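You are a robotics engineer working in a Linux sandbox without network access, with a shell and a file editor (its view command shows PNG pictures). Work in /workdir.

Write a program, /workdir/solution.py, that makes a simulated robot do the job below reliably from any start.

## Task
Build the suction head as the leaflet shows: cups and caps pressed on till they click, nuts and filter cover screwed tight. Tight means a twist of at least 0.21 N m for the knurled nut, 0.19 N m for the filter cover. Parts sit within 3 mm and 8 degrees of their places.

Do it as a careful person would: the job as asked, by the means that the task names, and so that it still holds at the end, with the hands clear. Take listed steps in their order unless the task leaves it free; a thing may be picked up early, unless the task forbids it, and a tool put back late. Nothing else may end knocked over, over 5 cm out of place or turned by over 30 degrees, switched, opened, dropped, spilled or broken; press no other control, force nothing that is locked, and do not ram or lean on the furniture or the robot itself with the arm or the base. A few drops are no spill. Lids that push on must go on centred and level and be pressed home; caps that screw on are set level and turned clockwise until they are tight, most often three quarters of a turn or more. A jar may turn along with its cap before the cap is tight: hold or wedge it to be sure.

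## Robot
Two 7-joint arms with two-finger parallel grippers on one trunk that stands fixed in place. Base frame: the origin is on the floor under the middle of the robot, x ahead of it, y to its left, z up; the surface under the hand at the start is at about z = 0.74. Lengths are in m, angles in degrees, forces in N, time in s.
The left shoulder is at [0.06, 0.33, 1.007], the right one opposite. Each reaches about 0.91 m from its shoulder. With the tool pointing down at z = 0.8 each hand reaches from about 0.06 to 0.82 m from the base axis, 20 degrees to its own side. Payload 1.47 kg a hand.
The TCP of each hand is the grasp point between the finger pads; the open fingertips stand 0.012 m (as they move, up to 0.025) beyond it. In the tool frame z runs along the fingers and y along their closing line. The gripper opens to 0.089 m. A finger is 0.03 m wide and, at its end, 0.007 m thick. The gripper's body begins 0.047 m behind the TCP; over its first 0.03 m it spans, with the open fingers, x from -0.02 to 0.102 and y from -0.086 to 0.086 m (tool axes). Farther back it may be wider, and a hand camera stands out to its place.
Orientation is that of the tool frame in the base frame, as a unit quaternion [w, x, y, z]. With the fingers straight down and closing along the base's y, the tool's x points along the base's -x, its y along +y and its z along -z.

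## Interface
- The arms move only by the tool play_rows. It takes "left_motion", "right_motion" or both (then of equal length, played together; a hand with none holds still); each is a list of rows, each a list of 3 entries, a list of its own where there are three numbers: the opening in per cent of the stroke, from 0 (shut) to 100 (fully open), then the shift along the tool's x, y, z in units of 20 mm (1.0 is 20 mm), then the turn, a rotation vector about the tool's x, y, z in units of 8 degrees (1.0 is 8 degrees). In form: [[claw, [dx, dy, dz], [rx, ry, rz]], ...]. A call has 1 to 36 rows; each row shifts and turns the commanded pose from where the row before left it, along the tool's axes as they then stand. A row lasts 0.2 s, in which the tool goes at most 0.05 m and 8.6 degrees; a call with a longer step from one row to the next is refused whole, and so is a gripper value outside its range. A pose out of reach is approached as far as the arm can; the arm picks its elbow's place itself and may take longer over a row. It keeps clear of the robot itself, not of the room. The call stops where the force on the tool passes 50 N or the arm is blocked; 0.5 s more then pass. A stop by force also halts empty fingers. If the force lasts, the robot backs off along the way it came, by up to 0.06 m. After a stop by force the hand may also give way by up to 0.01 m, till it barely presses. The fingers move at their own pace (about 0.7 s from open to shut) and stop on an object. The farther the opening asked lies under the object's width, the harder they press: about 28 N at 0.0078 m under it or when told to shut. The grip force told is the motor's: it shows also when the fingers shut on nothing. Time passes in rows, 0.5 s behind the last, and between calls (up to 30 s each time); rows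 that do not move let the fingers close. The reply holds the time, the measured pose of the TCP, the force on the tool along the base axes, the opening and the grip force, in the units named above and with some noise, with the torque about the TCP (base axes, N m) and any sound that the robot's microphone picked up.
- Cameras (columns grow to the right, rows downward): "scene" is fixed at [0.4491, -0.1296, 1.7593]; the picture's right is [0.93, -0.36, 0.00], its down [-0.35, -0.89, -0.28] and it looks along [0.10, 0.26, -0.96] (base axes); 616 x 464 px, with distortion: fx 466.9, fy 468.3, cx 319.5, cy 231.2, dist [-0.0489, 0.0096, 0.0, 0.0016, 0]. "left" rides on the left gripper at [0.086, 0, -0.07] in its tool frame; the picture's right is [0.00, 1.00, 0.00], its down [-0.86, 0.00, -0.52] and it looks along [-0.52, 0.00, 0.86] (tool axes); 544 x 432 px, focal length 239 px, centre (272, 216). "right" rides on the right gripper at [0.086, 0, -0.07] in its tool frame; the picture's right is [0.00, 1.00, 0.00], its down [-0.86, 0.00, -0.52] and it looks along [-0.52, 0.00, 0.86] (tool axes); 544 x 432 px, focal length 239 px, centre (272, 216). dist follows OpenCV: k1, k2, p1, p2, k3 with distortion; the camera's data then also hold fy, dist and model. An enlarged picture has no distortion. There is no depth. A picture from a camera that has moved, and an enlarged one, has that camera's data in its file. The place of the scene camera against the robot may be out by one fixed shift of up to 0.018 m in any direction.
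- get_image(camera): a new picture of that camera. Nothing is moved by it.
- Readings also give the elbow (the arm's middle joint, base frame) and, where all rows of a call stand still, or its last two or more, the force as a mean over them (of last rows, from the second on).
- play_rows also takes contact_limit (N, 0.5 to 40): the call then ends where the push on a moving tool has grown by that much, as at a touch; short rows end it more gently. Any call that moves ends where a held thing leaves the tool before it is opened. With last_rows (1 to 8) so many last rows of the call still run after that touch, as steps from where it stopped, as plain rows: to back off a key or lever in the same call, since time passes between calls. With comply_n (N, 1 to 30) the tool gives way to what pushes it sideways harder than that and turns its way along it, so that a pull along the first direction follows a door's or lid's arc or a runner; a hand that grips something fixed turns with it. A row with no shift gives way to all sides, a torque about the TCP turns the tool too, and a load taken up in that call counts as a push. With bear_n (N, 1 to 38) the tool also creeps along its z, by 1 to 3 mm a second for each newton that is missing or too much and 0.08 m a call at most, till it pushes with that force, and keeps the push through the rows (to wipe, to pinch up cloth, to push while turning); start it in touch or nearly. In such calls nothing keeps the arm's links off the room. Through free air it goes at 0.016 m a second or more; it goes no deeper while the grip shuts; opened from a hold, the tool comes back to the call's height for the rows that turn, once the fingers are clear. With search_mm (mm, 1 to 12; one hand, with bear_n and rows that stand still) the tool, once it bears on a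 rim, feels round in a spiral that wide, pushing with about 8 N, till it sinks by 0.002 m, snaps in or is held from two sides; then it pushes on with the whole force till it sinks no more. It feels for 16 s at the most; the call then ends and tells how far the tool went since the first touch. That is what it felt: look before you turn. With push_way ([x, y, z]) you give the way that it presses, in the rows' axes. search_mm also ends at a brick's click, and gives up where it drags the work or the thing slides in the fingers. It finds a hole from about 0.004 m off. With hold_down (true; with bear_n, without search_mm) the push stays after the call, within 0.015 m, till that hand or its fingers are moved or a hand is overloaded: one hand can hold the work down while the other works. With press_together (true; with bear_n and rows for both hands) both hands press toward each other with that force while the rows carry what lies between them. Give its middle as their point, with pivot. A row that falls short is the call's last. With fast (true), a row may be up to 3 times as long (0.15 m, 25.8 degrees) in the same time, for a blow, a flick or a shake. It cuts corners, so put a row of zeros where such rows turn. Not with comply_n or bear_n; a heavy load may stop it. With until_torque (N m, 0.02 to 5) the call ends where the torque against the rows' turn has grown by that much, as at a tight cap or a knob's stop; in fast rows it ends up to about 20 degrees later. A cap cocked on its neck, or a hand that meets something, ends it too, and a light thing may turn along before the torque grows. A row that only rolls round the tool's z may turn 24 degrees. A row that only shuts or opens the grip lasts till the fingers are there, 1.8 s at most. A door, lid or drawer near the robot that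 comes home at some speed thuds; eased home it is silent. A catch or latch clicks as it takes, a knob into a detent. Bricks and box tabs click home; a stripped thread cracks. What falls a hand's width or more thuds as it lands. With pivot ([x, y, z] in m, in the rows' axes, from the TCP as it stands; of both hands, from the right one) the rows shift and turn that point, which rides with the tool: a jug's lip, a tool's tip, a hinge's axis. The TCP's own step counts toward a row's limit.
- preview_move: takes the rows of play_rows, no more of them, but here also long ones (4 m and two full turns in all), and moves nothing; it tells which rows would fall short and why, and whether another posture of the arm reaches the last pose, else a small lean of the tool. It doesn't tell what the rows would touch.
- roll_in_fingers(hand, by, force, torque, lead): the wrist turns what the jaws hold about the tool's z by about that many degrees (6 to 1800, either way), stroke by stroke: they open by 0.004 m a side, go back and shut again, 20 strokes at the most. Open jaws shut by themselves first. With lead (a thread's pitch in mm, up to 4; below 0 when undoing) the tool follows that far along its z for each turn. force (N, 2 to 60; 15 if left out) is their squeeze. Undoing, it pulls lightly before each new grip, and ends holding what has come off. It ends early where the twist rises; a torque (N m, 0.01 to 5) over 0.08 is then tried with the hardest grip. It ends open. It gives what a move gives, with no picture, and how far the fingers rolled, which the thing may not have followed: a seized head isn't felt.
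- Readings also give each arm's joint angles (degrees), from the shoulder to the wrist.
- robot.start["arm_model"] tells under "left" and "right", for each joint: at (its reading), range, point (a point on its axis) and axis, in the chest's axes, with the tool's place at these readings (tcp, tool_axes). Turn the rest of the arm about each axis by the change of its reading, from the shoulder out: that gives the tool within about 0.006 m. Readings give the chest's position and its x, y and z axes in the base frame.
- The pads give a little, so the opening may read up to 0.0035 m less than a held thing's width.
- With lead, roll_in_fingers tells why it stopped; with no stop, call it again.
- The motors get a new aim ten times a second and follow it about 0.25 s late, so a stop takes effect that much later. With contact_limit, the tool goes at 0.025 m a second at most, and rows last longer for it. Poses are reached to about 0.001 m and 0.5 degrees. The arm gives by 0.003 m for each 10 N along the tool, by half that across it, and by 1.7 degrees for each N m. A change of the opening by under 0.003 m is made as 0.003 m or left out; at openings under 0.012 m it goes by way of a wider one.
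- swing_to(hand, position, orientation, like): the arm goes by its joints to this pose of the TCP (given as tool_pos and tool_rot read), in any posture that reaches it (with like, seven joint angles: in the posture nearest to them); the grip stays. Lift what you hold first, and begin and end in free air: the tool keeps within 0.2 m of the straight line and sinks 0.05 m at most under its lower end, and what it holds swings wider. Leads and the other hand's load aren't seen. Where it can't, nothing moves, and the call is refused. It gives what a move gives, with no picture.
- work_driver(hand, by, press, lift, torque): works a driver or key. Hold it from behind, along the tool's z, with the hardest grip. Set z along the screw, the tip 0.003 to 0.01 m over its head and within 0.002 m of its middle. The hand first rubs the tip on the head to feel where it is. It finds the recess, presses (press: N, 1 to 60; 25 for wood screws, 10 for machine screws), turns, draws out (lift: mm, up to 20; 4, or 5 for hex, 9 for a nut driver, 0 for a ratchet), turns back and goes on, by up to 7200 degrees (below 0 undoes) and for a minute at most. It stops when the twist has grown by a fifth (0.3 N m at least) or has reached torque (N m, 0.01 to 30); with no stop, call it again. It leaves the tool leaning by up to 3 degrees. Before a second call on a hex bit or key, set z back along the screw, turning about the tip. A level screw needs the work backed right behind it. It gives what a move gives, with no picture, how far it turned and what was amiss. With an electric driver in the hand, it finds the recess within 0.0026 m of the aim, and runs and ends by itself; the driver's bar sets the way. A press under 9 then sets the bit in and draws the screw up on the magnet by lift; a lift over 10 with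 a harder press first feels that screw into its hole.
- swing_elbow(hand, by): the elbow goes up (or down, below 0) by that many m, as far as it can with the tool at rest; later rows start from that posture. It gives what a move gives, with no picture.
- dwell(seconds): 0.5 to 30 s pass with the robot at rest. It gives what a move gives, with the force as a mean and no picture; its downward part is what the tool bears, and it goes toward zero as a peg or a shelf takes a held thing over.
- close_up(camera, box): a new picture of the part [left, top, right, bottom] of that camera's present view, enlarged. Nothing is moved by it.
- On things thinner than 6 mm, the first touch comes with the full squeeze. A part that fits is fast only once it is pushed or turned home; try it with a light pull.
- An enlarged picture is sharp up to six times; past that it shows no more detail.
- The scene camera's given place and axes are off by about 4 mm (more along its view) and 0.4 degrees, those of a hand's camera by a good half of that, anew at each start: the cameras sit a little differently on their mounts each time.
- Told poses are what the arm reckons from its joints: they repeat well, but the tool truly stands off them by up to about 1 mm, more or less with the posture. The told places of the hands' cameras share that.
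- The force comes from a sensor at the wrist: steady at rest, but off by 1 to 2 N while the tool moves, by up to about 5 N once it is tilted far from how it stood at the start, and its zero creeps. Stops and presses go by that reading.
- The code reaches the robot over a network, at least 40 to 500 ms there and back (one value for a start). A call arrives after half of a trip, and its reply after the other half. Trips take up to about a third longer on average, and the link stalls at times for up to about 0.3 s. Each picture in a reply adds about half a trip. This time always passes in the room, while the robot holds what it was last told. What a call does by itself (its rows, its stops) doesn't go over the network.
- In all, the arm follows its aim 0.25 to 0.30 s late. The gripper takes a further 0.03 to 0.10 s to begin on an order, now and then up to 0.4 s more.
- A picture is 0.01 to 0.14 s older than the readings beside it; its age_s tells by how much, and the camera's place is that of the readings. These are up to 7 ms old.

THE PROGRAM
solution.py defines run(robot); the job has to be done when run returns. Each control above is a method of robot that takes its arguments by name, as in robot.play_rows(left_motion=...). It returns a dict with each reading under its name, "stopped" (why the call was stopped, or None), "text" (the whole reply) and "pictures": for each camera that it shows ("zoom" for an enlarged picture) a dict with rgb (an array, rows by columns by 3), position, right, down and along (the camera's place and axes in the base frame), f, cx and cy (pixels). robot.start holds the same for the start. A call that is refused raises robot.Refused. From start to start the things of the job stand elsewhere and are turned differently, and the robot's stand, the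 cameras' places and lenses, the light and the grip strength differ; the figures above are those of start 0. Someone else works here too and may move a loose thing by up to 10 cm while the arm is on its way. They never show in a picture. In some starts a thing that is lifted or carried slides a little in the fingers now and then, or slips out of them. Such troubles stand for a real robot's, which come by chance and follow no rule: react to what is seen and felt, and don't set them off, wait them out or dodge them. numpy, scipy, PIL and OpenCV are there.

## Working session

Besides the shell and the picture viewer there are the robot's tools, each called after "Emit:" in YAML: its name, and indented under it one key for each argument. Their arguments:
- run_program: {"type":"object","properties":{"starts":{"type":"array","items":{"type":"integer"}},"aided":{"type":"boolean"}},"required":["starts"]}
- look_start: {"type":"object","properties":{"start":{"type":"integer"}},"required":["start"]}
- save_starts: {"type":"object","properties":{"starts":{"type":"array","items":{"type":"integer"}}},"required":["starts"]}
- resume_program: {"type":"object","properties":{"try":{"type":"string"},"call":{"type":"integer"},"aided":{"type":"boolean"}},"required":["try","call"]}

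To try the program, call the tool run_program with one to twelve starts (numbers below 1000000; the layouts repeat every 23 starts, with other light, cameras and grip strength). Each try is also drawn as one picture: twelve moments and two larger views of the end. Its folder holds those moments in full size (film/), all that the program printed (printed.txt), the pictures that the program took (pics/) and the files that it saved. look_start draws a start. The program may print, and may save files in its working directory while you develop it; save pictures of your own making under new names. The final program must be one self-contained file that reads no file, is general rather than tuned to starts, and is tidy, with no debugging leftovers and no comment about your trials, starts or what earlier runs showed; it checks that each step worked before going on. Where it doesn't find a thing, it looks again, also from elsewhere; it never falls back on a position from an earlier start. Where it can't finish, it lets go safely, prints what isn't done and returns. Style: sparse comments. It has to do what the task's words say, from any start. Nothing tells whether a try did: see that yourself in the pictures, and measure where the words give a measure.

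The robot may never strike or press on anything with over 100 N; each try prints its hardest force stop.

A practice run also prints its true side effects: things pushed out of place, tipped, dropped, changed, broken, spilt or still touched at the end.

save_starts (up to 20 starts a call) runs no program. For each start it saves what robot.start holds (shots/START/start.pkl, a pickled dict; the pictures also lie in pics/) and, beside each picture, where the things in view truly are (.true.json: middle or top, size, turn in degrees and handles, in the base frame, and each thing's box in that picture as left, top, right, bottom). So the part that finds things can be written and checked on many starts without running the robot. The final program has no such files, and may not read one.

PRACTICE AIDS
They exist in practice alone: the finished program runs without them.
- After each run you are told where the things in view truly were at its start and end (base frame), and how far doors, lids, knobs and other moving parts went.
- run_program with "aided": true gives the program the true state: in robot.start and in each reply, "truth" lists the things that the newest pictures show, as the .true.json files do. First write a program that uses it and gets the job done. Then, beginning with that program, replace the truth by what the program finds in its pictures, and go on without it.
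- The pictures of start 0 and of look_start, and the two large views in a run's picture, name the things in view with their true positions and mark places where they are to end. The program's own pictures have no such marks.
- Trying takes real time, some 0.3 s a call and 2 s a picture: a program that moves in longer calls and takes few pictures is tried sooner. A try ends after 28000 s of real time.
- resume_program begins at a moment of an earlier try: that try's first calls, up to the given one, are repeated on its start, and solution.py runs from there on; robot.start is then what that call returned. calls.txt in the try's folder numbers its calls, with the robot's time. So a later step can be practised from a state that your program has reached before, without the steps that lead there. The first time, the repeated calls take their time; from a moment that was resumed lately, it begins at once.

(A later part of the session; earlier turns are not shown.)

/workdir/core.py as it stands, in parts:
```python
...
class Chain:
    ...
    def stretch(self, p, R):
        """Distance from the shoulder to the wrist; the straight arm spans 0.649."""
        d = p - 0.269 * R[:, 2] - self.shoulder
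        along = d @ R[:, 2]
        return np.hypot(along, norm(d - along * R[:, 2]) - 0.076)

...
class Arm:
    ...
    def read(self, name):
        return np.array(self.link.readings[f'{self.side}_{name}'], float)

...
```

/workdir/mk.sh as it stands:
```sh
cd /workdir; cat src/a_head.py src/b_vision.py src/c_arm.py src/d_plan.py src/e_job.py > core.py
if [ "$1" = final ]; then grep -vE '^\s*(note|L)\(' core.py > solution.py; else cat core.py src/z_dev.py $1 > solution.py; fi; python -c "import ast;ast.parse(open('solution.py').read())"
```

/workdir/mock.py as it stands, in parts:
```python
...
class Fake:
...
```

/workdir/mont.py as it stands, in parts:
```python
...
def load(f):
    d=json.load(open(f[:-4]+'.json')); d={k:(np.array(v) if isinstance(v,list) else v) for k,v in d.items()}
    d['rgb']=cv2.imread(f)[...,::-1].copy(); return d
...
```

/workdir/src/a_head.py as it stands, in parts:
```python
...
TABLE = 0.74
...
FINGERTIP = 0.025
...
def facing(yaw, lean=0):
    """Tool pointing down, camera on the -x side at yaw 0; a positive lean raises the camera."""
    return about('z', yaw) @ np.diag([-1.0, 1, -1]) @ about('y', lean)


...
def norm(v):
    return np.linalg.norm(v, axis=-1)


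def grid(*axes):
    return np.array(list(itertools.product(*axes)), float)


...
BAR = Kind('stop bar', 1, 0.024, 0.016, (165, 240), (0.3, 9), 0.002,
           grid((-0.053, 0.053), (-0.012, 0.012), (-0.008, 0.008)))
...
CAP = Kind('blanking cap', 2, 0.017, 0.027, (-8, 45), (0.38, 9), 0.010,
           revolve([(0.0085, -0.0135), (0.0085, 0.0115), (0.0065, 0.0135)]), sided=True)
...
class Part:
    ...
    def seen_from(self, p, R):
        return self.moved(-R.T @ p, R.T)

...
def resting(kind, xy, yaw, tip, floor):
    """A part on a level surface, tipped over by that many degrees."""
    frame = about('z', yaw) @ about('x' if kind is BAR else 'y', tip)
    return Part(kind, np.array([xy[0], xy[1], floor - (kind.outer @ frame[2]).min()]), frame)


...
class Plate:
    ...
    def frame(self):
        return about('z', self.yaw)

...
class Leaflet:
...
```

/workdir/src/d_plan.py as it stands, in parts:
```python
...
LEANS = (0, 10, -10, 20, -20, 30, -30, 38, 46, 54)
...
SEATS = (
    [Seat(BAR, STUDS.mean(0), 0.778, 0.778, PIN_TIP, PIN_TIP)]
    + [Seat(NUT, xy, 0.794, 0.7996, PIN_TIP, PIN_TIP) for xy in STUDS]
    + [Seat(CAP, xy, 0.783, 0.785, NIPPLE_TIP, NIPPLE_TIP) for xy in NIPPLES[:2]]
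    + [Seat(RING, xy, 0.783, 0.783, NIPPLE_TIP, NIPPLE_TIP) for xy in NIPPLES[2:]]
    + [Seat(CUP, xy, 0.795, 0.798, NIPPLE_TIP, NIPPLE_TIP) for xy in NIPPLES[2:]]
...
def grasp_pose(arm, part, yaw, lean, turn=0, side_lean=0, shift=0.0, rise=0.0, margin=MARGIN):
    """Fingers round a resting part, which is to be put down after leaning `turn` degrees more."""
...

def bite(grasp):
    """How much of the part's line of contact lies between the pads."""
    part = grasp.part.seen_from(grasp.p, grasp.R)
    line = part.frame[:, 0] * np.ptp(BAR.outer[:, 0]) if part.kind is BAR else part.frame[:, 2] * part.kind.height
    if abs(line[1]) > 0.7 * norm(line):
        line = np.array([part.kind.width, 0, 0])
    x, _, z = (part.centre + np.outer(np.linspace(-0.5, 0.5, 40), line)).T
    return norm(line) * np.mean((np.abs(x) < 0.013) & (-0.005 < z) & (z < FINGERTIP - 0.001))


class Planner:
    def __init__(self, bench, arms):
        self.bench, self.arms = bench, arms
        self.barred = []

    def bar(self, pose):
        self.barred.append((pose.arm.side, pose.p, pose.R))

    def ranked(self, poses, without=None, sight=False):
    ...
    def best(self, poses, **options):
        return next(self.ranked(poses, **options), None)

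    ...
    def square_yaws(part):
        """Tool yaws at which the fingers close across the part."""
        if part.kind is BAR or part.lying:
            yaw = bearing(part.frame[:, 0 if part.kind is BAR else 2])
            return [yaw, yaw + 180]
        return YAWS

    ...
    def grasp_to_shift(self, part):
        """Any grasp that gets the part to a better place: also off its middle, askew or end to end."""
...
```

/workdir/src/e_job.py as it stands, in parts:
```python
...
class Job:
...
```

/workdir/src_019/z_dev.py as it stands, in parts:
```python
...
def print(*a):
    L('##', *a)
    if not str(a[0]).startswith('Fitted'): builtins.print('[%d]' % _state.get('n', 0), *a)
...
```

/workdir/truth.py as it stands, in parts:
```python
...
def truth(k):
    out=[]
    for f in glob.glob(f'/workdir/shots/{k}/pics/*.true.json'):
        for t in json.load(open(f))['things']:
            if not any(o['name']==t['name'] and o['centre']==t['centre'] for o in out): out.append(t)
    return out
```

```bash
cd /workdir && cat src/e_job.py; cat src/z_dev.py; cat mock.py; cat lg.sh
```

```text
# ---------------------------------------------------------------- the job

TIGHT = {NUT: 0.21, COVER: 0.19}    # N m
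PITCH = {NUT: 1.0, COVER: 2.0}      # mm
NUDGE = {NUT: 3.0, COVER: 1.0}      # degrees


class Job:
    def __init__(self, robot):
        self.link = Link(robot)
        self.arms = [Arm(self.link, side) for side in ('left', 'right')]
        self.active = self.arms[0]
        self.bench = Bench()
        self.planner = Planner(self.bench, self.arms)
        self.todo = list(SEATS)
        self.searches = self.setbacks = self.shifted = 0

    # Getting about

    def headroom(self, arm, path):
        shape = np.vstack([*hand_shape(round(max(arm.gap, arm.opening), 2))] + ([arm.load.points()] if arm.load else []))
        posts = self.bench.obstacles() if self.bench.plate else None
        room = np.inf
        for q in path:
            p, R = arm.chain.forward(q)[:2]
            points = p + shape @ R.T
            low = points[:, 2].min()
            room = min(room, low - 0.86 if posts is None else min(low - TABLE - 0.01, self.bench.distances(points, posts).min()))
        return room

    def swing_over(self, arm, p, R):
        """Swings to a pose, rising on the way as far as needed; tells whether there was a clear way."""
        p0, R0 = arm.pose
        for rise in (0, 0.02, 0.04, 0.06, 0.09, 0.12, 0.16, 0.2):
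            start, end = (at + max(min(p0[2], p[2]) + rise - at[2], 0) * UP for at in (p0, p))
            q0, q1 = arm.read('joint angles'), arm.chain.solve(end, R)
            if start[2] > p0[2]:
                q0 = arm.chain.solve(start, R0, q0)
            if q0 is None or q1 is None or self.headroom(arm, np.linspace(q0, q1, 25)[1:-1]) < 0.018:
                continue
            if start[2] > p0[2]:
                arm.go(start)
            if not arm.swing(end, R, q1):
                halfway = (q0 + q1) / 2
                if not (arm.swing(*arm.chain.forward(halfway)[:2], halfway) and arm.swing(end, R, q1)):
                    return False
            if end[2] > p[2]:
                arm.go(p, R)
            return True
        return False

    def travel(self, arm, p, R):
        """Takes the hand to a pose in free air."""
        if norm(p - arm.pose[0]) < 0.03 and angle_between(R, arm.pose[1]) < 8:
            arm.go(p, R)
        elif not self.swing_over(arm, p, R):
            self.retreat(arm)
            if not self.swing_over(arm, p, R):
                self.planner.bar(Pose(arm, p - HOVER * UP, R))
                raise Retry('no clear way leads there')

    def retreat(self, arm):
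        """Up and toward the shoulder, where the arm is free to swing."""
        p, R = arm.aim = arm.pose
        out = (p - arm.chain.shoulder) * (1, 1, 0)
        arm.move(p + np.clip(0.9 - p[2], 0, 0.06) * UP)
        arm.move(p - out * max(1 - 0.55 / norm(out), 0) + max((0.92 if arm.load else 0.98) - p[2], 0) * UP)
        arm.aim = arm.pose

    def park(self, arm):
        if not arm.parked:
            self.travel(arm, np.array([0.3, 0.6 * arm.chain.sign, 1.02]), facing(180))
            arm.parked = True

    def use(self, arm):
        self.active = arm
        for other in self.arms:
            if other is not arm:
                self.park(other)

    def nearest(self, point):
        return min(self.arms, key=lambda arm: norm(arm.chain.shoulder - point))

    def gaze(self, arm, point, turn, distance, zoom):
        """A view of a point, with the camera turned by `turn` from the far side of the hand."""
        out = point - arm.chain.shoulder
        for tilt in range(0, 50, 6):
            R = about('z', bearing(out)) @ about('y', -tilt) @ facing(180 + turn)
            p = point - R @ (0.02, 0, distance)
            if arm.chain.stretch(p, R) < 0.635 and arm.chain.solve(p, R) is not None \
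                    and self.bench.crowding(Pose(arm, p, R, gap=STROKE), self.bench.obstacles()) < 0.01:
                self.use(arm)
                self.travel(arm, p, R)
                return arm.look(point if zoom > 1 else None, zoom)
        return None

    # Finding things

    def overview(self, arm, shift=(0, 0)):
        self.use(arm)
        if arm.opening < STROKE:
            arm.grip(STROKE)
        views = []
        for x, lean in ((0.46, 14), (0.68, 31)):
            self.travel(arm, np.array([x + shift[0], (0.2 + shift[1]) * arm.chain.sign, 1.02]), facing(180, lean))
            views.append(arm.look())
        if arm.camera.wood is None:
            arm.camera.wood = views[0].table_colour()
        return views

    def calibrate(self, arm):
        sightings = []
        for turn, y in ((-135, 1), (-81, -1), (-27, 1), (27, -1), (81, 1), (135, -1), (45, 0), (-45, 0), (0, 0)):
            view = self.gaze(arm, self.bench.plate.at((0, 0.06 * y), NIPPLE_TIP), turn, 0.11, 1.8)
            bores = find_bores(view, self.bench.plate) if view else []
            if len(bores) >= 2:
                sightings.append((view, bores))
            if len(sightings) >= (6 if y else 4):
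                mount, plate, error = calibrate(sightings, self.bench.plate)
                if error < 0.7:
                    arm.camera.mount, arm.camera.slack = mount, 0.0015
                    arm.plate = self.bench.plate = plate
                    return
        raise GiveUp('the nipples of the plate cannot be made out')

    def get_bearings(self):
        views = []
        for shift in ((0, 0), (0.03, -0.12), (-0.04, 0.12)):
            for arm in self.arms:
                views += self.overview(arm, shift)
            self.bench.plate = find_plate(views)
            if self.bench.plate:
                break
        else:
            raise GiveUp('the plate is not to be found')
        self.bench.overviews = views
        self.bench.leaflet = find_leaflet(views, self.bench.plate)
        for arm in self.arms[::-1]:
            self.calibrate(arm)
        for view in views:
            view.remount(view.camera.mount)
        self.bench.leaflet = find_leaflet(views, self.bench.plate)
        for view in views:
            self.bench.update(view)

    def search(self, wanted):
        """Looks over the table, from new places each time, till nothing is missing."""
        self.searches += 1
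        self.bench.clues = []
        shift = ((0, 0), (0.03, -0.1), (-0.04, 0.12))[self.searches % 3]
        for arm in sorted(self.arms, key=lambda arm: arm.parked):
            for view in self.overview(arm, shift):
                self.bench.update(view)
            if not self.bench.missing():
                return
        places = [self.bench.plate.at((0, y), PLATE_TOP) for y in (0.08, -0.02, -0.12)]
        for point in places + list(grid((0.42, 0.75), (0.4, 0.13, -0.13, -0.4), (TABLE,))):
            if wanted not in self.bench.missing():
                return
            near = point[2] > TABLE
            view = self.gaze(self.nearest(point), point, (0, 80, -80)[self.searches % 3], 0.17 - 0.04 * near, 1 + near / 2)
            if view:
                self.bench.update(view)
            if point is places[-1] or not near:
                self.follow_clues()

    def follow_clues(self):
        """Looks at unexplained patches from several sides, to find a dropped part that leans on something."""
        bench, tried = self.bench, []
        for clue in sorted(bench.clues, key=lambda outline: -outline.free.sum()):
            point = clue.view.hit(clue.middle, PLATE_TOP - 0.005)
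            if bench.stray not in bench.missing() or len(tried) > 2 or any(norm(point - old) < 0.04 for old in tried):
                continue
            tried.append(point)
            outlines = []
            for turn in (0, 110, -110, 55, -55):
                bench.clues = []
                view = self.gaze(self.nearest(point), point, turn, 0.12, 1.5) if len(outlines) < 3 else None
                if view:
                    bench.update(view)
                if bench.stray not in bench.missing():
                    return
                near = [outline for outline in bench.clues if norm(view.hit(outline.middle, point[2]) - point) < 0.04]
                outlines += sorted(near, key=lambda outline: -outline.area)[:1]
            part = len(outlines) > 1 and fit_freely(outlines, bench.stray, point)
            if part:
                bench.loose.append(part)
        bench.clues = []

    # Handling

    def choose(self, seat):
        goal = self.bench.plate.at(seat.xy, TABLE)
        parts = sorted((part for part in self.bench.loose if part.kind is seat.kind),
                       key=lambda part: (not part.ready, norm(part.centre - goal)))
        return (self.planner.next_grasp([part for part in parts if part.astray], seat, self.shifted)
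                or self.planner.next_grasp([part for part in parts if not part.astray], seat, self.shifted)
                or (None, False))

    def approach(self, seat):
        """Hovers over a part till a fresh look agrees with the planned grasp."""
        checked = None
        for _ in range(10):
            grasp, direct = self.choose(seat)
            if grasp is None:
                self.planner.barred.clear()
                self.bench.unconfirmed.clear()
                self.search(seat.kind)
                raise Retry(f'no {seat.kind.name} was found where it can be taken')
            arm, hover = grasp.arm, grasp.p + HOVER * UP
            if grasp.part is checked and norm(arm.aim[0] - hover) < 0.02 and angle_between(arm.aim[1], grasp.R) < 15:
                return grasp, direct
            self.use(arm)
            if arm.opening < STROKE:
                arm.grip(STROKE)
            self.travel(arm, hover, grasp.R)
            if grasp.part.propped:
                return grasp, direct
            shown = self.bench.update(arm.look(grasp.part.centre, 1.5 if seat.kind is BAR else 2))
            checked = next((part for part in shown if part.kind is seat.kind
                            and norm(part.centre - grasp.part.centre) < 0.02), None)
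            if checked is None:
                print(f'The {seat.kind.name} is not where it was; looking again.')
                self.bench.loose = [part for part in self.bench.loose if part is not grasp.part]
                self.bench.unconfirmed.append(grasp.part)
                self.planner.bar(grasp)
                arm.lift(0.08)
                self.bench.update(arm.look())
                if self.bench.missing():
                    self.search(seat.kind)
        raise Retry(f'the {seat.kind.name} cannot be made out from close by')

    def take(self, grasp):
        arm, part = grasp.arm, grasp.part
        arm.opening = grasp.gap
        arm.go(grasp.p + (part.points()[:, 2].max() - part.bottom + 0.008) * UP, grasp.R)
        arm.grip(grasp.gap)
        self.bench.loose.remove(part)
        if not arm.feel(grasp.p, 5, 0.004) and arm.pose[0][2] > grasp.p[2] + 0.002:
            arm.lift(HOVER)
            raise Retry(f'the fingers met something on their way down to the {part.kind.name}')
        arm.grip(0)
        least = min(part.kind.width, part.kind.height) - part.kind.gives
        if not (arm.holding and least < arm.gap < np.ptp(grasp.load.points()[:, 1]) + 0.003):
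            arm.grip(grasp.gap)
            arm.lift(HOVER)
            raise Retry(f'the fingers did not close on the {part.kind.name}')
        arm.load = replace(grasp.load, centre=part.seen_from(*arm.pose).centre * (1, 0, 1))
        arm.carry = grasp.carry
        if part.bottom < PLATE_TOP - 0.01 and arm.plate.outside(part.points()).min() < 0.003:
            out = arm.plate.beyond(grasp.p)
            arm.move(arm.aim[0] + 0.02 * out / max(norm(out), 0.001) + 0.001 * UP, step=0.005)
        arm.lift(HOVER)

    def has_slid(self, arm):
        kind, (p, R) = arm.load.kind, arm.pose
        if kind in (RING, COVER):
            return False
        view = arm.look(p + R @ arm.load.centre, 1.3 if kind is BAR else 2)
        note('held', arm, view)
        lookalikes = [part.points() for part in self.bench.loose + self.bench.fitted if part.kind is kind]
        slide = slide_in_fingers(view, arm.load, lookalikes + (arm.plate.pins() if kind in (NUT, FILTER) else []))
        L('  slide %s %.1f' % (kind.name, slide * 1e3))
        return abs(slide) > 0.0025

    def let_go(self, arm, gap):
        arm.load = None
        arm.grip(gap)
        arm.lift(HOVER)

    def put_down(self, arm, seat):
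        pose = self.planner.table_pose(arm, arm.load, arm.carry, seat, arm.pose[0] * (1, 1, 0) + TABLE * UP)
        if pose is None:
            raise GiveUp('there is no free place to put a part down')
        self.travel(arm, pose.p + HOVER * UP, pose.R)
        arm.go(pose.p + 0.024 * UP)
        arm.feel(pose.p - 0.006 * UP, 3.5, 0.002)
        part = arm.load.moved(*arm.pose)
        self.bench.loose.append(replace(part, centre=part.centre + (TABLE - part.bottom) * UP, doubt=0.01))
        self.let_go(arm, pose.gap)

    # Fitting

    def is_on(self, pose, seat, bottom):
        """Whether a look from above shows the part on its seat."""
        part = seat.part(pose.arm.plate, bottom)
        view = pose.arm.look(part.centre, 1.5 if seat.kind is BAR else 3)
        note('seated', pose.arm, view, part)
        L('  share %s %.2f' % (seat.kind.name, share_seen(view, part)))
        return share_seen(view, part) > 0.5

    def insert(self, pose, seat):
        """Lowers the held part onto its seat as far as it goes by itself."""
        arm = pose.arm

        def level(bottom):
            return pose.p + (bottom - seat.home) * UP

        def entered():
            return arm.pose[0][2] < level(seat.rests + min(0.004, 0.6 * (seat.rim - seat.rests)))[2]

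        self.travel(arm, level(max(seat.over + 0.022, seat.home + 0.045)), pose.R)
        if self.setbacks < 3 and self.has_slid(arm):
            raise Retry(f'the {seat.kind.name} has slid in the fingers')
        arm.go(level(seat.over + 0.005))
        arm.feel(level(seat.rests - 0.0025), 4, 0.003)
        if not entered():
            print(f'The {seat.kind.name} has not found its seat; feeling for it.')
            arm.bear(9, search_mm=5)
            if not entered():
                arm.feel(np.append(arm.pose[0][:2], level(seat.rests - 0.0025)[2]), 6, 0.002)
        if not entered():
            arm.lift(HOVER)
            raise Retry(f'the {seat.kind.name} does not go onto its seat')

    def regain(self, pose, seat):
        """Takes hold of a part again that has slipped out and landed on its seat."""
        arm = pose.arm
        arm.grip(pose.gap)
        self.travel(arm, pose.p + HOVER * UP, pose.R)
        if not self.is_on(pose, seat, seat.rests):
            return False
        if arm.feel(pose.p + (seat.rests - seat.home) * UP):
            arm.grip(0)
        return arm.holding

    def push_home(self, arm, lowest, clicks, most):
        """Pushes down in steps till the click or that force, giving way to the sides."""
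        rest, start = arm.read('ft_force'), arm.aim[0]
        for _ in range(24):
            force = arm.read('ft_force') - rest
            if self.link.clicks > clicks or force[2] > most or arm.pose[0][2] < lowest:
                break
            arm.move(arm.aim[0] + np.append(np.clip(force[:2] * 0.00015, -0.001, 0.001), -0.0025))
        arm.move(np.append(start[:2], max(arm.pose[0][2], arm.aim[0][2])))

    def press(self, pose, seat, clicks):
        """Presses the part on in the grip and then, if need be, from above; tells whether it clicked."""
        arm = pose.arm
        arm.grip(0)
        self.push_home(arm, pose.p[2] - 0.008, clicks, 22)
        self.let_go(arm, pose.gap)
        for most in (26, 32, 36):
            if self.link.clicks > clicks or not self.is_on(pose, seat, seat.rests):
                break
            arm.grip(0.022 if seat.kind is CUP else 0.0)
            lean = np.sign(np.round(pose.R[2, 0], 2))
            top = arm.plate.at(seat.xy, seat.home + seat.kind.height) - pose.R @ (-0.012 * lean, 0, FINGERTIP)
            arm.go(top + 0.018 * UP)
            arm.feel(top - 0.001 * UP, 4, 0.002)
            self.push_home(arm, top[2] - 0.005, clicks, most)
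            arm.lift(0.02)
            arm.grip(pose.gap)
            arm.go(pose.p + HOVER * UP)
        return self.link.clicks > clicks

    def twist(self, arm, kind):
        """Turns on with the full grip till the twist is ample or the fingers slip; gives the twist felt."""
        q = arm.read('joint angles')
        _, R, _, axes = arm.chain.forward(q)
        back = (np.clip(q[6], -130, 130) - q[6]) * np.sign(axes[6] @ R[:, 2])
        arm.move(arm.aim[0], arm.aim[1] @ about('z', back))
        rest, felt = arm.read('torque')[2], [0.0, 0.0]
        arm.grip(0)
        for _ in range(12):
            arm.move(arm.aim[0], arm.aim[1] @ about('z', NUDGE[kind]))
            felt = sorted(felt + [arm.read('torque')[2] - rest])[-2:]
            if felt[0] > 1.5 * TIGHT[kind]:
                break
        return felt[0]

    def screw(self, pose, seat):
        """Turns the part down its thread; tells whether it is tight."""
        arm, kind = pose.arm, seat.kind
        needed = 360 * (seat.rests - seat.home) * 1000 / PITCH[kind]
        turned, tight = 0.0, False
        while turned < needed + 1500 and not tight:
            by, rose = arm.roll(by=float(np.clip(needed + 200 - turned, 300, 1800)), torque=TIGHT[kind] + 0.05,
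                                lead=PITCH[kind], force=15 if turned < needed + 400 else 25)
            turned += max(by, 100)
            if not arm.holding and arm.pose[0][2] < pose.p[2] - 0.001:
                arm.move(np.append(arm.aim[0][:2], pose.p[2] + 0.001))
            if rose or turned > needed + 150:
                torque = self.twist(arm, kind)
                tight = torque > 1.1 * TIGHT[kind]
                L('  turned %.0f torque %.3f' % (turned, torque))
                arm.grip(pose.gap + 0.004)
        if tight and turned < 0.6 * needed:
            tight = False
            arm.roll(by=-min(turned + 720, 1800), lead=-PITCH[kind], force=40)
            if arm.holding:
                arm.load = pose.load
                arm.grip(0)
                arm.lift(HOVER)
                raise Retry(f'the {kind.name} went on askew')
        arm.lift(HOVER)
        return tight

    def fit(self, arm, seat):
        """Puts the held part on its seat and fastens it; tells whether it is fast."""
        pose = self.planner.seat_pose(arm, arm.load, arm.carry, seat)
        if pose is None:
            raise Retry(f'the {seat.kind.name} is not held so that it can be fitted')
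        clicks = self.link.clicks
        try:
            self.insert(pose, seat)
        except Retry:
            if arm.load or not self.regain(pose, seat):
                raise
        arm.load, fast = None, True
        if seat.kind.screws:
            fast = self.screw(pose, seat)
        elif seat.kind in (CAP, CUP):
            fast = self.press(pose, seat, clicks)
        else:
            self.let_go(arm, pose.gap)
        if not self.is_on(pose, seat, seat.home if fast else seat.rests):
            L('  NOT ON')
            if not (fast and seat.rests > seat.home):
                raise Retry(f'the {seat.kind.name} is not on its seat')
        self.bench.fitted.append(seat.part(arm.plate))
        return fast

    def recover(self, seat):
        """Puts down what is still held, or looks where it has got to."""
        arm = self.active
        if arm.load:
            return self.put_down(arm, seat)
        self.bench.stray = seat.kind
        arm.grip(STROKE)
        arm.lift(max(0.92 - arm.pose[0][2], 0.005))
        self.bench.update(arm.look())
        if self.bench.missing():
            self.search(seat.kind)

    def fill(self, seat):
        self.setbacks, self.shifted, troubled = 0, 0, False
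        self.planner.barred.clear()
        for _ in range(24):
            try:
                if troubled:
                    self.recover(seat)
                    troubled = False
                grasp, direct = self.approach(seat)
                self.take(grasp)
                if direct:
                    return self.fit(grasp.arm, seat)
                self.put_down(grasp.arm, seat)
                self.shifted += 1
            except Retry as setback:
                print(f'Setback: {setback}.')
                self.setbacks, troubled = self.setbacks + 1, True
                if self.setbacks > 7:
                    break
        raise GiveUp(f'the {seat.kind.name} could not be fitted')

    def build(self):
        self.get_bearings()
        if self.bench.missing():
            self.search(None)
        while self.todo:
            if not self.fill(self.todo[0]):
                raise GiveUp(f'the {self.todo[0].kind.name} is on its seat but not fast')
            kind = self.todo.pop(0).kind
            print(f'Fitted: {kind.name}.')
            if all(seat.kind is not kind for seat in self.todo):
                self.bench.loose = [part for part in self.bench.loose if not part.astray]

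    def clear_off(self):
        for arm in self.arms:
            try:
                if arm.load:
                    self.put_down(arm, self.todo[0])
                self.park(arm)
            except (Retry, GiveUp, self.link.robot.Refused) as trouble:
                print(f'The {arm.side} hand stays where it is: {trouble}.')


def run(robot):
    job = Job(robot)
    try:
        job.build()
    except (GiveUp, Retry, robot.Refused) as trouble:
        print(f'Stopping: {trouble}.')
    job.clear_off()
    if job.todo:
        print('Not done: ' + ', '.join(seat.kind.name for seat in job.todo) + '.')
    else:
        print('The suction head is built.')


# ---- development logging
import pickle, traceback, builtins, re, time as _time
np.set_printoptions(precision=4, suppress=True, linewidth=200)
_log = open('log.txt', 'w'); _rec = []; _state = {'pic': 2}
def L(*a): builtins.print(*a, file=_log, flush=True)
def print(*a):
    L('##', *a)
    if not str(a[0]).startswith('Fitted'): builtins.print('[%d]' % _state.get('n', 0), *a)
def note(tag, arm, view, part=None):
    _rec.append((tag, view.number, arm.side, arm.load and (arm.load.kind.name, arm.load.centre, arm.load.frame), part and (part.kind.name, part.centre, part.frame)))
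_call = Link.call
def _logged(self, control, **k):
    _state['n'] = _state.get('n', 0) + 1
    try: r = _call(self, control, **k)
    except Exception as e:
        L(_state['n'], control, 'REFUSED', e); raise
    h = k.get('hand') or k.get('camera') or ('left' if 'left_motion' in k else 'right')
    who = '<'.join(f.name for f in traceback.extract_stack()[-2:-6:-1])
    if 'left_tool_pos' in r:
        ex = [l[:110] for l in r['text'].split('\n') if not re.match(r'(time_s|left_|right_|chest|.* joints allow)', l)]
        L(_state['n'], 't%.0f' % r['time_s'], h[0], who, np.array(r[h + '_tool_pos']), 'F', r[h + '_ft_force'], 'Tz', r[h + '_torque'][2], 'g', r[h + '_finger_gap'], r[h + '_finger_force'],
          np.round(r[h + '_joint angles']).astype(int).tolist() if control != 'play_rows' else '', ex or '')
    else:
        _state['pic'] += 1; L(_state['n'], h[0], who, 'pic', _state['pic'])
    return r
Link.call = _logged
_vi = View.__init__
def _vinit(self, picture, camera, tool, gap):
    _vi(self, picture, camera, tool, gap); self.number = _state['pic']
    _rec.append(('view', self.number, 'left' if camera is _state['job'].arms[0].camera else 'right', tool, gap))
View.__init__ = _vinit
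def _desc(p): return '%s %s up%.1f d%.1f' % (p.kind.name.split()[-1], p.centre, p.frame[2, 2], p.doubt * 1e3)
_up = Bench.update
def _update(self, view, *a, **k):
    s = _up(self, view, *a, **k); L('  seen in', view.number, '; '.join(map(_desc, s)), 'missing', [k.name for k in self.missing()]); return s
Bench.update = _update
_ch = Job.choose
def _choose(self, seat):
    t = _time.process_time(); g, d = _ch(self, seat)
    L('  plan', g and (g.arm.side, _desc(g.part), g.p, 'toolz', g.R[:, 2].round(2), 'cost %.1f' % g.cost), d, '%.1fs' % (_time.process_time() - t)); return g, d
Job.choose = _choose
_ji = Job.__init__
def _jinit(self, robot): _state['job'] = self; _ji(self, robot)
Job.__init__ = _jinit
_run = run
def run(robot):
    try: _run(robot)
    except Exception: L(traceback.format_exc()); builtins.print(traceback.format_exc()[-900:])
    j = _state['job']
    pickle.dump(dict(rec=_rec, cams={a.side: (a.camera.mount, a.camera.wood, a.plate and (a.plate.xy, a.plate.yaw)) for a in j.arms}, leaflet=j.bench.leaflet and j.bench.leaflet.ends), open('rec.pkl', 'wb'))
    for a in j.arms: L(a.side, a.camera.mount, a.plate)
import sys,time,copy,builtins
from mont import *
from truth import truth
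exec(open('core.py').read())
np.set_printoptions(precision=3,suppress=True,linewidth=170)
PL=pickle.load(open('plates.pkl','rb'))
class Fake:
    class Refused(Exception): pass
    def __init__(s,k):
        s.start=start(k); s.r=dict(s.start); s.ch={h:Chain(s.start,h) for h in('left','right')}; s.t=0; s.ev=[]; s.width=None
        s.P={h:(np.array(s.r[h+'_tool_pos']),facing(0)) for h in s.ch}
    def put(s,h,p,R,q=None):
        q=q if q is not None else s.ch[h].solve(p,R,np.array(s.r[h+'_joint angles']))
        if q is None: s.ev.append('IK!%s'%p); q=s.r[h+'_joint angles']
        s.P[h]=p,R; s.r=dict(s.r); s.r.update({h+'_tool_pos':p,h+'_tool_rot':Rotation.from_matrix(R).as_quat(scalar_first=True),h+'_joint angles':q,'stopped':None,'text':'heard: snap twist'}); return s.r
    def swing_to(s,hand,position,orientation,like):
        s.t+=1.2+np.abs(np.array(like)-s.r[hand+'_joint angles']).max()/50
        return s.put(hand,np.array(position),Rotation.from_quat(orientation,scalar_first=True).as_matrix(),np.array(like))
    def play_rows(s,left_motion=None,right_motion=None,**k):
        h='left' if left_motion else 'right'; p,R=s.P[h]
        for c,d,w in left_motion or right_motion: p=p+R@np.array(d)*.02; R=R@Rotation.from_rotvec(np.radians(w)*8).as_matrix(); s.t+=.2
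        s.t+=.8; g=c/100*STROKE; r=s.put(h,p,R); held=s.width is not None and g<s.width
        r[h+'_finger_gap']=s.width if held else g; r[h+'_finger_force']=28*held; r[h+'_torque']=[0,0,.3*held]; r['text']=''
        if s.ev and s.ev[-1]=='press': r['text']='heard: snap'
        return r
    def roll_in_fingers(s,hand,by,**k):
        s.t+=by/16; r=s.put(hand,*s.P[hand]); r['fingers rolled']=by; r[hand+'_torque']=[0,0,0]; r[hand+'_finger_gap']=.07; return r
def L(*a): pass
def note(*a): pass
def sim(k,jitter=0):
    F=Fake(k); J=Job(F); names={x.name:x for x in KINDS}; rng=np.random.default_rng(k)
    def gb():
        B=J.bench; B.plate=Plate(np.array(PL[k%23]),0.)
        for a in J.arms: a.plate=B.plate
        lf=np.array([B.plate.xy[0]+.25,B.plate.xy[1],TABLE]); yaw=0
        for t in truth(k):
            if t['name'] in names:
                kd=names[t['name']]; y=t['turn'] if 'turn' in t else t['yaw']
                B.loose.append(resting(kd,t['centre'],y+90 if kd is BAR else y,90 if kd is CAP else 0,TABLE))
            else:
                yaw=(t['turn'] if 'turn' in t else t['yaw'])+90; lf=np.array([*t['centre'][:2],TABLE])-about('z',yaw)[:,0]*.092
        B.leaflet=Leaflet(lf+np.outer([-.22,.22],about('z',yaw)[:,1])); B.is_table=lambda xy:True
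        B.update=lambda v,*a:list(B.loose); B.missing=lambda:[]
        for a in J.arms: J.park(a)
    J.get_bearings=gb; J.has_slid=lambda a:False; J.is_on=lambda *a:True; globals()["share_seen"]=lambda *a:1; J.search=lambda w:None
    for a in J.arms: a.look=lambda *x:None
    tk=J.take
    def take(g):
        F.width=np.ptp(g.load.points()[:,1]); F.ev.append('%s%s%d%s'%(g.part.kind.name.split()[-1],g.arm.side[0].upper(),round(np.degrees(np.arccos(min(1,-g.R[2,2]))))*(1 if g.R[2,0]>=0 else -1),'(%.0f)'%g.cost if g.cost>4 else '')); tk(g)
    J.take=take; pr=J.press
    def press(*a): F.ev.append('press'); pr(*a); F.ev.remove('press'); return True
    J.press=press; ins=J.insert
    def insert(p,s): F.ev[-1]+='*'+('(%.0f)'%p.cost if p.cost>3 else ''); ins(p,s)
    J.insert=insert
    globals()['print']=lambda *a:F.ev.append(a[0]) if not a[0].startswith(('Fitted','The kn','The fil')) else None
    t=time.time()
    try: J.build()
    except GiveUp as e: F.ev.append('GIVEUP %s'%e)
    builtins.print(k,'cpu%.0f sim%.0f'%(time.time()-t,F.t),' '.join(F.ev)[:420],flush=True)
if __name__=='__main__':
    for k in map(int,sys.argv[1:]): sim(k)
# usage: lg.sh run start from to
awk -v a=$3 -v b=$4 '/^[0-9]+ /{n=$1} n>=a&&n<=b' /workdir/runs/$(printf %03d $1)_start$2/log.txt | sed -e 's/stopped in row \([0-9]*\) ([a-z]* hand): the force on the tool changed.*/CONTACT r\1/' -e 's/<fill<build//; s/<fit<fill//; s/<fill//; s/<build//;s/play<//; s/  */ /g' | cut -c1-${5:-170}
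```

```bash
cd /workdir && sh mk.sh && cat truth.py | head -30; python - <<'E'
from truth import truth
import pickle
PL=pickle.load(open('plates.pkl','rb'))
import numpy as np
for k in range(23):
    out=[]
    for t in truth(k):
        if t['name']=='blanking cap':
            c=np.array(t['centre'][:2]); loc=c-np.array(PL[k])
            lo,hi=np.array([-0.054,-0.1875]),np.array([0.054,0.139])
            d=np.linalg.norm(loc-loc.clip(lo,hi))
            out.append('(%.3f,%.3f) y%d d%.0f'%(c[0],c[1],t.get('turn',t.get('yaw')),d*1000))
    print(k,np.round(PL[k],3),out)
E
```

```text
import json,glob
def truth(k):
    out=[]
    for f in glob.glob(f'/workdir/shots/{k}/pics/*.true.json'):
        for t in json.load(open(f))['things']:
            if not any(o['name']==t['name'] and o['centre']==t['centre'] for o in out): out.append(t)
    return out
0 [0.65  0.075] ['(0.752,0.078) y141 d48', '(0.748,0.167) y80 d44']
1 [0.65  0.075] ['(0.711,0.293) y86 d79', '(0.703,-0.280) y167 d168']
2 [0.6   0.125] ['(0.740,-0.071) y100 d86', '(0.742,-0.176) y-7 d144']
3 [ 0.6   -0.025] ['(0.448,-0.142) y93 d98', '(0.727,-0.208) y155 d73']
4 [0.6   0.025] ['(0.524,-0.083) y17 d22', '(0.833,-0.274) y163 d211']
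5 [0.6   0.025] ['(0.690,-0.140) y46 d36', '(0.709,0.033) y-10 d55']
6 [0.6   0.075] ['(0.759,0.067) y-175 d105', '(0.462,0.017) y2 d84']
7 [ 0.6   -0.025] ['(0.667,-0.296) y67 d85', '(0.484,-0.011) y-10 d62']
8 [0.6   0.075] ['(0.569,0.289) y-128 d75', '(0.467,-0.219) y38 d133']
9 [0.6   0.025] ['(0.779,-0.256) y42 d156', '(0.485,0.107) y-116 d61']
10 [0.6   0.025] ['(0.618,0.201) y-94 d37', '(0.777,-0.306) y41 d189']
11 [0.6   0.125] ['(0.506,-0.107) y-69 d60', '(0.654,-0.112) y0 d49']
12 [0.6   0.125] ['(0.492,-0.114) y-7 d75', '(0.523,0.224) y-177 d23']
13 [ 0.6   -0.025] ['(0.678,0.050) y85 d24', '(0.707,-0.311) y-168 d112']
14 [0.6   0.025] ['(0.393,0.071) y-50 d153', '(0.335,-0.110) y51 d211']
15 [ 0.6   -0.025] ['(0.567,0.157) y-78 d43', '(0.453,-0.153) y-158 d93']
16 [0.6   0.025] ['(0.658,0.249) y-122 d85', '(0.483,-0.142) y106 d63']
17 [ 0.65  -0.075] ['(0.554,-0.032) y-177 d42', '(0.571,0.031) y-77 d25']
18 [0.6   0.075] ['(0.735,0.048) y171 d81', '(0.510,0.243) y169 d46']
19 [0.6   0.025] ['(0.762,0.229) y135 d126', '(0.734,0.127) y54 d80']
20 [0.65  0.075] ['(0.734,0.107) y134 d30', '(0.450,0.085) y2 d146']
21 [0.6   0.125] ['(0.354,-0.154) y0 d213', '(0.701,0.248) y5 d47']
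22 [0.6   0.025] ['(0.503,0.155) y-131 d43', '(0.673,-0.058) y-146 d19']
```

```bash
cd /workdir && diff <(sed -n '/def grasp_to_shift/,/def grasp_onward/p' src_019/d_plan.py) <(sed -n '/def grasp_to_shift/,/def grasp_onward/p' src/d_plan.py); grep -n "plan" runs/019_start112/log.txt | grep cap | cut -c1-220; grep -n "plan" runs/019_start114/log.txt | grep cap | head -5 | cut -c1-220
```

```text
3,4c3
<         yaws = [(yaw, 0) for yaw in self.square_yaws(part)]
<         shifts, side_leans = ((0, 0), (0.005, 0.6), (-0.005, 0.6), (0.01, 1.8), (-0.01, 1.8)), (0,)
---
>         skews, shifts, side_leans, dear = [(0, 0)], [0.005, 0.01], [0], 170
6c5
<             shifts, side_leans = [(s, 30 * abs(s)) for s in (0, 0.02, -0.02, 0.038, -0.038)], (0, -7, 7, -13, 13)
---
>             shifts, side_leans, dear = [0.02, 0.038], [0, -7, 7, -13, 13], 30
8,9c7,9
<             yaws = [(yaw + skew, cost) for yaw, _ in yaws
<                     for skew, cost in ((0, 0), (90, 1), (15, 1.5), (-15, 1.5), (30, 3), (-30, 3), (78, 3), (102, 3))]
---
>             skews += [(90, 1), (13, 1.5), (-13, 1.5), (78, 3), (102, 3)]
>             shifts += [0.014, 0.018, 0.022]
>         offsets = grid([0, *shifts, *np.negative(shifts)], side_leans, (0, 0.007, 0.014) if part.astray else (0,))
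11,12c11,12
<         for arm, (yaw, skew_cost), lean in itertools.product(self.arms, yaws, (0, 10, -10, 20, -20, 30, -30, 38, 46, 54)):
<             if arm.chain.stretch(part.centre, facing(yaw, lean)) > 0.75:
---
>         for arm, yaw, (skew, cost), lean in itertools.product(self.arms, self.square_yaws(part), skews, LEANS):
>             if arm.chain.stretch(part.centre, facing(yaw + skew, lean)) > 0.75:
14,17c14,17
<             for (shift, shift_cost), side_lean in itertools.product(shifts, side_leans):
<                 if part.kind is BAR or shift * lean <= 0 or abs(shift) + abs(lean) / 3750 < 0.0135:
<                     pose = grasp_pose(arm, part, yaw, lean, 0, side_lean, shift, 0.0045)
<                     pose.cost += skew_cost + shift_cost
---
>             for shift, side_lean, rise in offsets:
>                 pose = grasp_pose(arm, part, yaw + skew, lean, 0, side_lean, shift, rise, 0.0045)
>                 pose.cost += cost + dear * abs(shift) + 100 * rise
>                 if bite(pose) > 0.0055:
19c19
<         return self.best(poses, without=part, sight=True)
---
>         return self.best(poses, without=part, sight=not part.propped)
187:  plan ('left', 'cap [0.4483 0.0832 0.7485] up0.0 d1.0', array([0.4627, 0.0847, 0.771 ]), 'toolz', array([-0.5 , -0.05, -0.87]), 'cost 2.4') False 0.0s
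194:  plan ('left', 'cap [0.4494 0.0851 0.7485] up0.0 d0.2', array([0.4639, 0.0858, 0.771 ]), 'toolz', array([-0.5 , -0.02, -0.87]), 'cost 3.0') False 0.0s
206:  plan ('left', 'cap [0.4745 0.1499 0.7535] up1.0 d10.0', array([0.4745, 0.1499, 0.775 ]), 'toolz', array([ 0.,  0., -1.]), 'cost 0.1') True 0.1s
214:  plan ('left', 'cap [0.4741 0.15   0.7535] up1.0 d0.2', array([0.4741, 0.15  , 0.775 ]), 'toolz', array([ 0.,  0., -1.]), 'cost -0.5') True 0.1s
238:  plan ('left', 'cap [0.7338 0.1076 0.7485] up0.0 d0.2', array([0.7386, 0.1063, 0.7668]), 'toolz', array([ 0.,  0., -1.]), 'cost 5.7') False 0.6s
244:  plan ('left', 'cap [0.7349 0.1065 0.7485] up0.0 d0.4', array([0.7397, 0.1052, 0.7668]), 'toolz', array([ 0.,  0., -1.]), 'cost 4.9') False 0.7s
258:  plan ('left', 'cap [0.4749 0.1498 0.7485] up-0.0 d10.0', array([0.4702, 0.1325, 0.7688]), 'toolz', array([ 0.21,  0.77, -0.6 ]), 'cost 0.9') False 0.0s
266:  plan ('left', 'cap [0.4767 0.1417 0.7485] up0.0 d0.3', array([0.4722, 0.1593, 0.7673]), 'toolz', array([ 0.22, -0.84, -0.5 ]), 'cost 0.4') False 0.0s
273:  plan ('left', 'cap [0.4768 0.1417 0.7485] up0.0 d0.2', array([0.4721, 0.1592, 0.7673]), 'toolz', array([ 0.22, -0.84, -0.5 ]), 'cost -0.5') False 0.0s
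287:  plan ('left', 'cap [0.475  0.1501 0.7535] up1.0 d10.0', array([0.475 , 0.1501, 0.775 ]), 'toolz', array([ 0.,  0., -1.]), 'cost 0.1') True 0.1s
293:  plan ('left', 'cap [0.4754 0.1496 0.7535] up1.0 d0.3', array([0.4754, 0.1496, 0.775 ]), 'toolz', array([ 0.,  0., -1.]), 'cost -0.5') True 0.1s
179:  plan ('left', 'cap [0.5035 0.1558 0.7485] up0.0 d0.8', array([0.4916, 0.142 , 0.7673]), 'toolz', array([ 0.56,  0.66, -0.5 ]), 'cost 0.4') False 0.0s
187:  plan ('left', 'cap [0.5029 0.1553 0.7485] up0.0 d0.2', array([0.491 , 0.1416, 0.7673]), 'toolz', array([ 0.57,  0.65, -0.5 ]), 'cost -0.5') False 0.0s
201:  plan ('left', 'cap [0.4252 0.1246 0.7535] up1.0 d10.0', array([0.4252, 0.1246, 0.775 ]), 'toolz', array([ 0.,  0., -1.]), 'cost 0.1') True 0.1s
207:  plan ('left', 'cap [0.4253 0.1246 0.7535] up1.0 d0.3', array([0.4253, 0.1246, 0.775 ]), 'toolz', array([ 0.,  0., -1.]), 'cost -0.5') True 0.2s
230:  plan ('right', 'cap [ 0.6722 -0.0576  0.7485] up0.0 d1.0', array([ 0.6821, -0.0564,  0.7668]), 'toolz', array([ 0.,  0., -1.]), 'cost 6.6') False 0.9s
```

```bash
cd /workdir && python - <<'E'
import re
p='src/d_plan.py'; s=open(p).read()
old=s[s.index("        skews, shifts, side_leans, dear = [(0, 0)]"):s.index("        return self.best(poses, without=part, sight=not part.propped)")]
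new='''        skews, shifts, side_leans, dear = [(0, 0)], [0.005, 0.01], [0], 170
        if part.kind is BAR:
            shifts, side_leans, dear = [0.02, 0.038], [0, -7, 7, -13, 13], 30
        elif part.lying:
            skews += [(90, 1), (13, 1.5), (-13, 1.5), (78, 3), (102, 3), (30, 3), (-30, 3), (45, 4), (-45, 4)]
            shifts += [0.014, 0.018, 0.022]
        offsets = grid([0, *shifts, *np.negative(shifts)], side_leans, (0, 0.007, 0.014) if part.astray else (0,))
        poses = []
        for arm, yaw, (skew, cost), lean in itertools.product(self.arms, self.square_yaws(part), skews, LEANS):
            if arm.chain.stretch(part.centre, facing(yaw + skew, lean)) > 0.75:
                continue
            for shift, side_lean, rise in offsets:
                pose = grasp_pose(arm, part, yaw + skew, lean, 0, side_lean, shift, rise, 0.0045)
                pose.cost += cost + dear * abs(shift) + 100 * rise
                if is_firm(pose):
                    poses.append(pose)
'''
s=s.replace(old,new)
old=s[s.index("def bite(grasp):"):s.index("class Planner:")]
new='''def is_firm(grasp):
    """Whether enough of the part's side lies between the pads or, if it is far askew, both corners do."""
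    def on_pads(points):
        return (np.abs(points[:, 0]) < 0.013) & (points[:, 2] > -0.005) & (points[:, 2] < FINGERTIP - 0.001)

    part = grasp.part.seen_from(grasp.p, grasp.R)
    axis, length = (part.frame[:, 0], np.ptp(BAR.outer[:, 0])) if part.kind is BAR else (part.frame[:, 2], part.kind.height)
    if 0.3 < abs(axis[1]) < 0.9:
        points = part.points()
        return on_pads(points[[points[:, 1].argmin(), points[:, 1].argmax()]]).all()
    if abs(axis[1]) > 0.9:
        axis, length = np.array([1, 0, 0]), part.kind.width
    return length * on_pads(part.centre + np.outer(np.linspace(-0.5, 0.5, 40), length * axis)).mean() > 0.0055


'''
s=s.replace(old,new)
open(p,'w').write(s)
E
sh mk.sh
cat > t_edge.py <<'E'
import sys
sys.argv=sys.argv[:1]+[]
exec(open('mock.py').read().split("if __name__")[0])
def setup(k):
    F=Fake(k); J=Job(F); B=J.bench; B.plate=Plate(np.array(PL[k%23]),0.)
    for a in J.arms: a.plate=B.plate
    lf=np.array([B.plate.xy[0]+.27,B.plate.xy[1],TABLE])
    B.leaflet=Leaflet(lf+np.outer([-.22,.22],[0,1,0]))
    B.fitted=[s.part(B.plate) for s in SEATS[:3]]
    return J
def desc(g):
    if g is None: return '   ----      '
    part=g.part.seen_from(g.p,g.R); sk=np.degrees(np.arcsin(abs(part.frame[1,2])))
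    return 'k%2.0f l%3.0f s%2.0f c%1.0f'%(sk,np.degrees(np.arcsin(g.R[2,0])),abs(part.centre[0])*1e3,min(g.cost,9))
if __name__=='__main__':
  J=setup(20); B=J.bench
  for side in (1,-1):
    for d in (0.012,0.016,0.019,0.024,0.03,0.036):
        row=[]
        for yaw in (0,15,30,45,60,75,90):
            p=resting(CAP,B.plate.xy+(side*(0.054+d),0.0),yaw,90,TABLE); B.loose=[p]
            row.append(desc(J.planner.grasp_to_shift(p)))
        builtins.print(side,d,' | '.join(row),flush=True)
E
time python t_edge.py
```

```text
1 0.012 k 0 l  0 s14 c5 | k13 l  0 s14 c7 |    ----       |    ----       |    ----       | k78 l  0 s14 c8 | k90 l  0 s14 c6
1 0.016 k 0 l  0 s10 c4 | k13 l  0 s10 c6 | k30 l  0 s 5 c8 | k45 l  0 s 5 c9 |    ----       | k78 l  0 s10 c8 | k90 l  0 s10 c5
1 0.019 k 0 l  0 s 5 c4 | k13 l 10 s16 c6 | k30 l  0 s 5 c7 | k45 l  0 s 5 c8 |    ----       | k78 l 10 s16 c7 | k90 l  0 s 5 c5
1 0.024 k 0 l  0 s 0 c3 | k 0 l 10 s16 c5 | k30 l  0 s 0 c6 | k45 l  0 s 0 c7 | k78 l 10 s16 c9 | k90 l 10 s16 c6 | k90 l  0 s 0 c4
1 0.03 k 0 l 10 s 2 c2 | k 0 l 10 s12 c3 | k30 l 10 s 2 c5 | k45 l 10 s 2 c6 | k90 l 10 s16 c7 | k90 l 10 s12 c5 | k90 l 10 s 2 c3
1 0.036 k 0 l 10 s 2 c1 | k 0 l 10 s 7 c2 | k 0 l-10 s12 c4 | k45 l 10 s 2 c5 | k90 l 10 s12 c5 | k90 l 10 s 7 c4 | k90 l 10 s 2 c2
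-1 0.012 k 0 l  0 s14 c3 | k 0 l-10 s16 c5 | k 0 l-10 s20 c6 | k45 l  0 s10 c8 | k78 l-10 s16 c8 | k90 l-10 s16 c6 | k90 l  0 s14 c4
-1 0.016 k 0 l  0 s10 c2 | k 0 l-10 s12 c4 | k 0 l-10 s16 c5 | k45 l  0 s10 c6 | k90 l-10 s16 c7 | k90 l-10 s12 c5 | k90 l  0 s10 c3
-1 0.019 k 0 l  0 s10 c2 | k 0 l-10 s 8 c3 | k 0 l-10 s12 c5 | k 0 l-10 s20 c6 | k90 l-10 s16 c6 | k90 l-10 s12 c5 | k90 l  0 s10 c3
-1 0.024 k 0 l  0 s 5 c1 | k 0 l-10 s 3 c2 | k 0 l-10 s 8 c4 | k 0 l-10 s12 c5 | k90 l-10 s 8 c5 | k90 l  0 s14 c4 | k90 l  0 s 5 c2
-1 0.03 k 0 l  0 s 0 c0 | k 0 l-10 s 2 c1 | k 0 l-10 s 2 c2 | k 0 l-10 s 3 c3 | k90 l-10 s 3 c4 | k90 l-10 s 2 c3 | k90 l  0 s 0 c1
-1 0.036 k 0 l  0 s 0 c0 | k 0 l  0 s 0 c0 | k 0 l-10 s 2 c2 | k 0 l-10 s 2 c2 | k 0 l-10 s 2 c3 | k90 l  0 s 0 c2 | k90 l  0 s 0 c1
real	2m2.412s
user	2m2.462s
sys	0m0.097s
```

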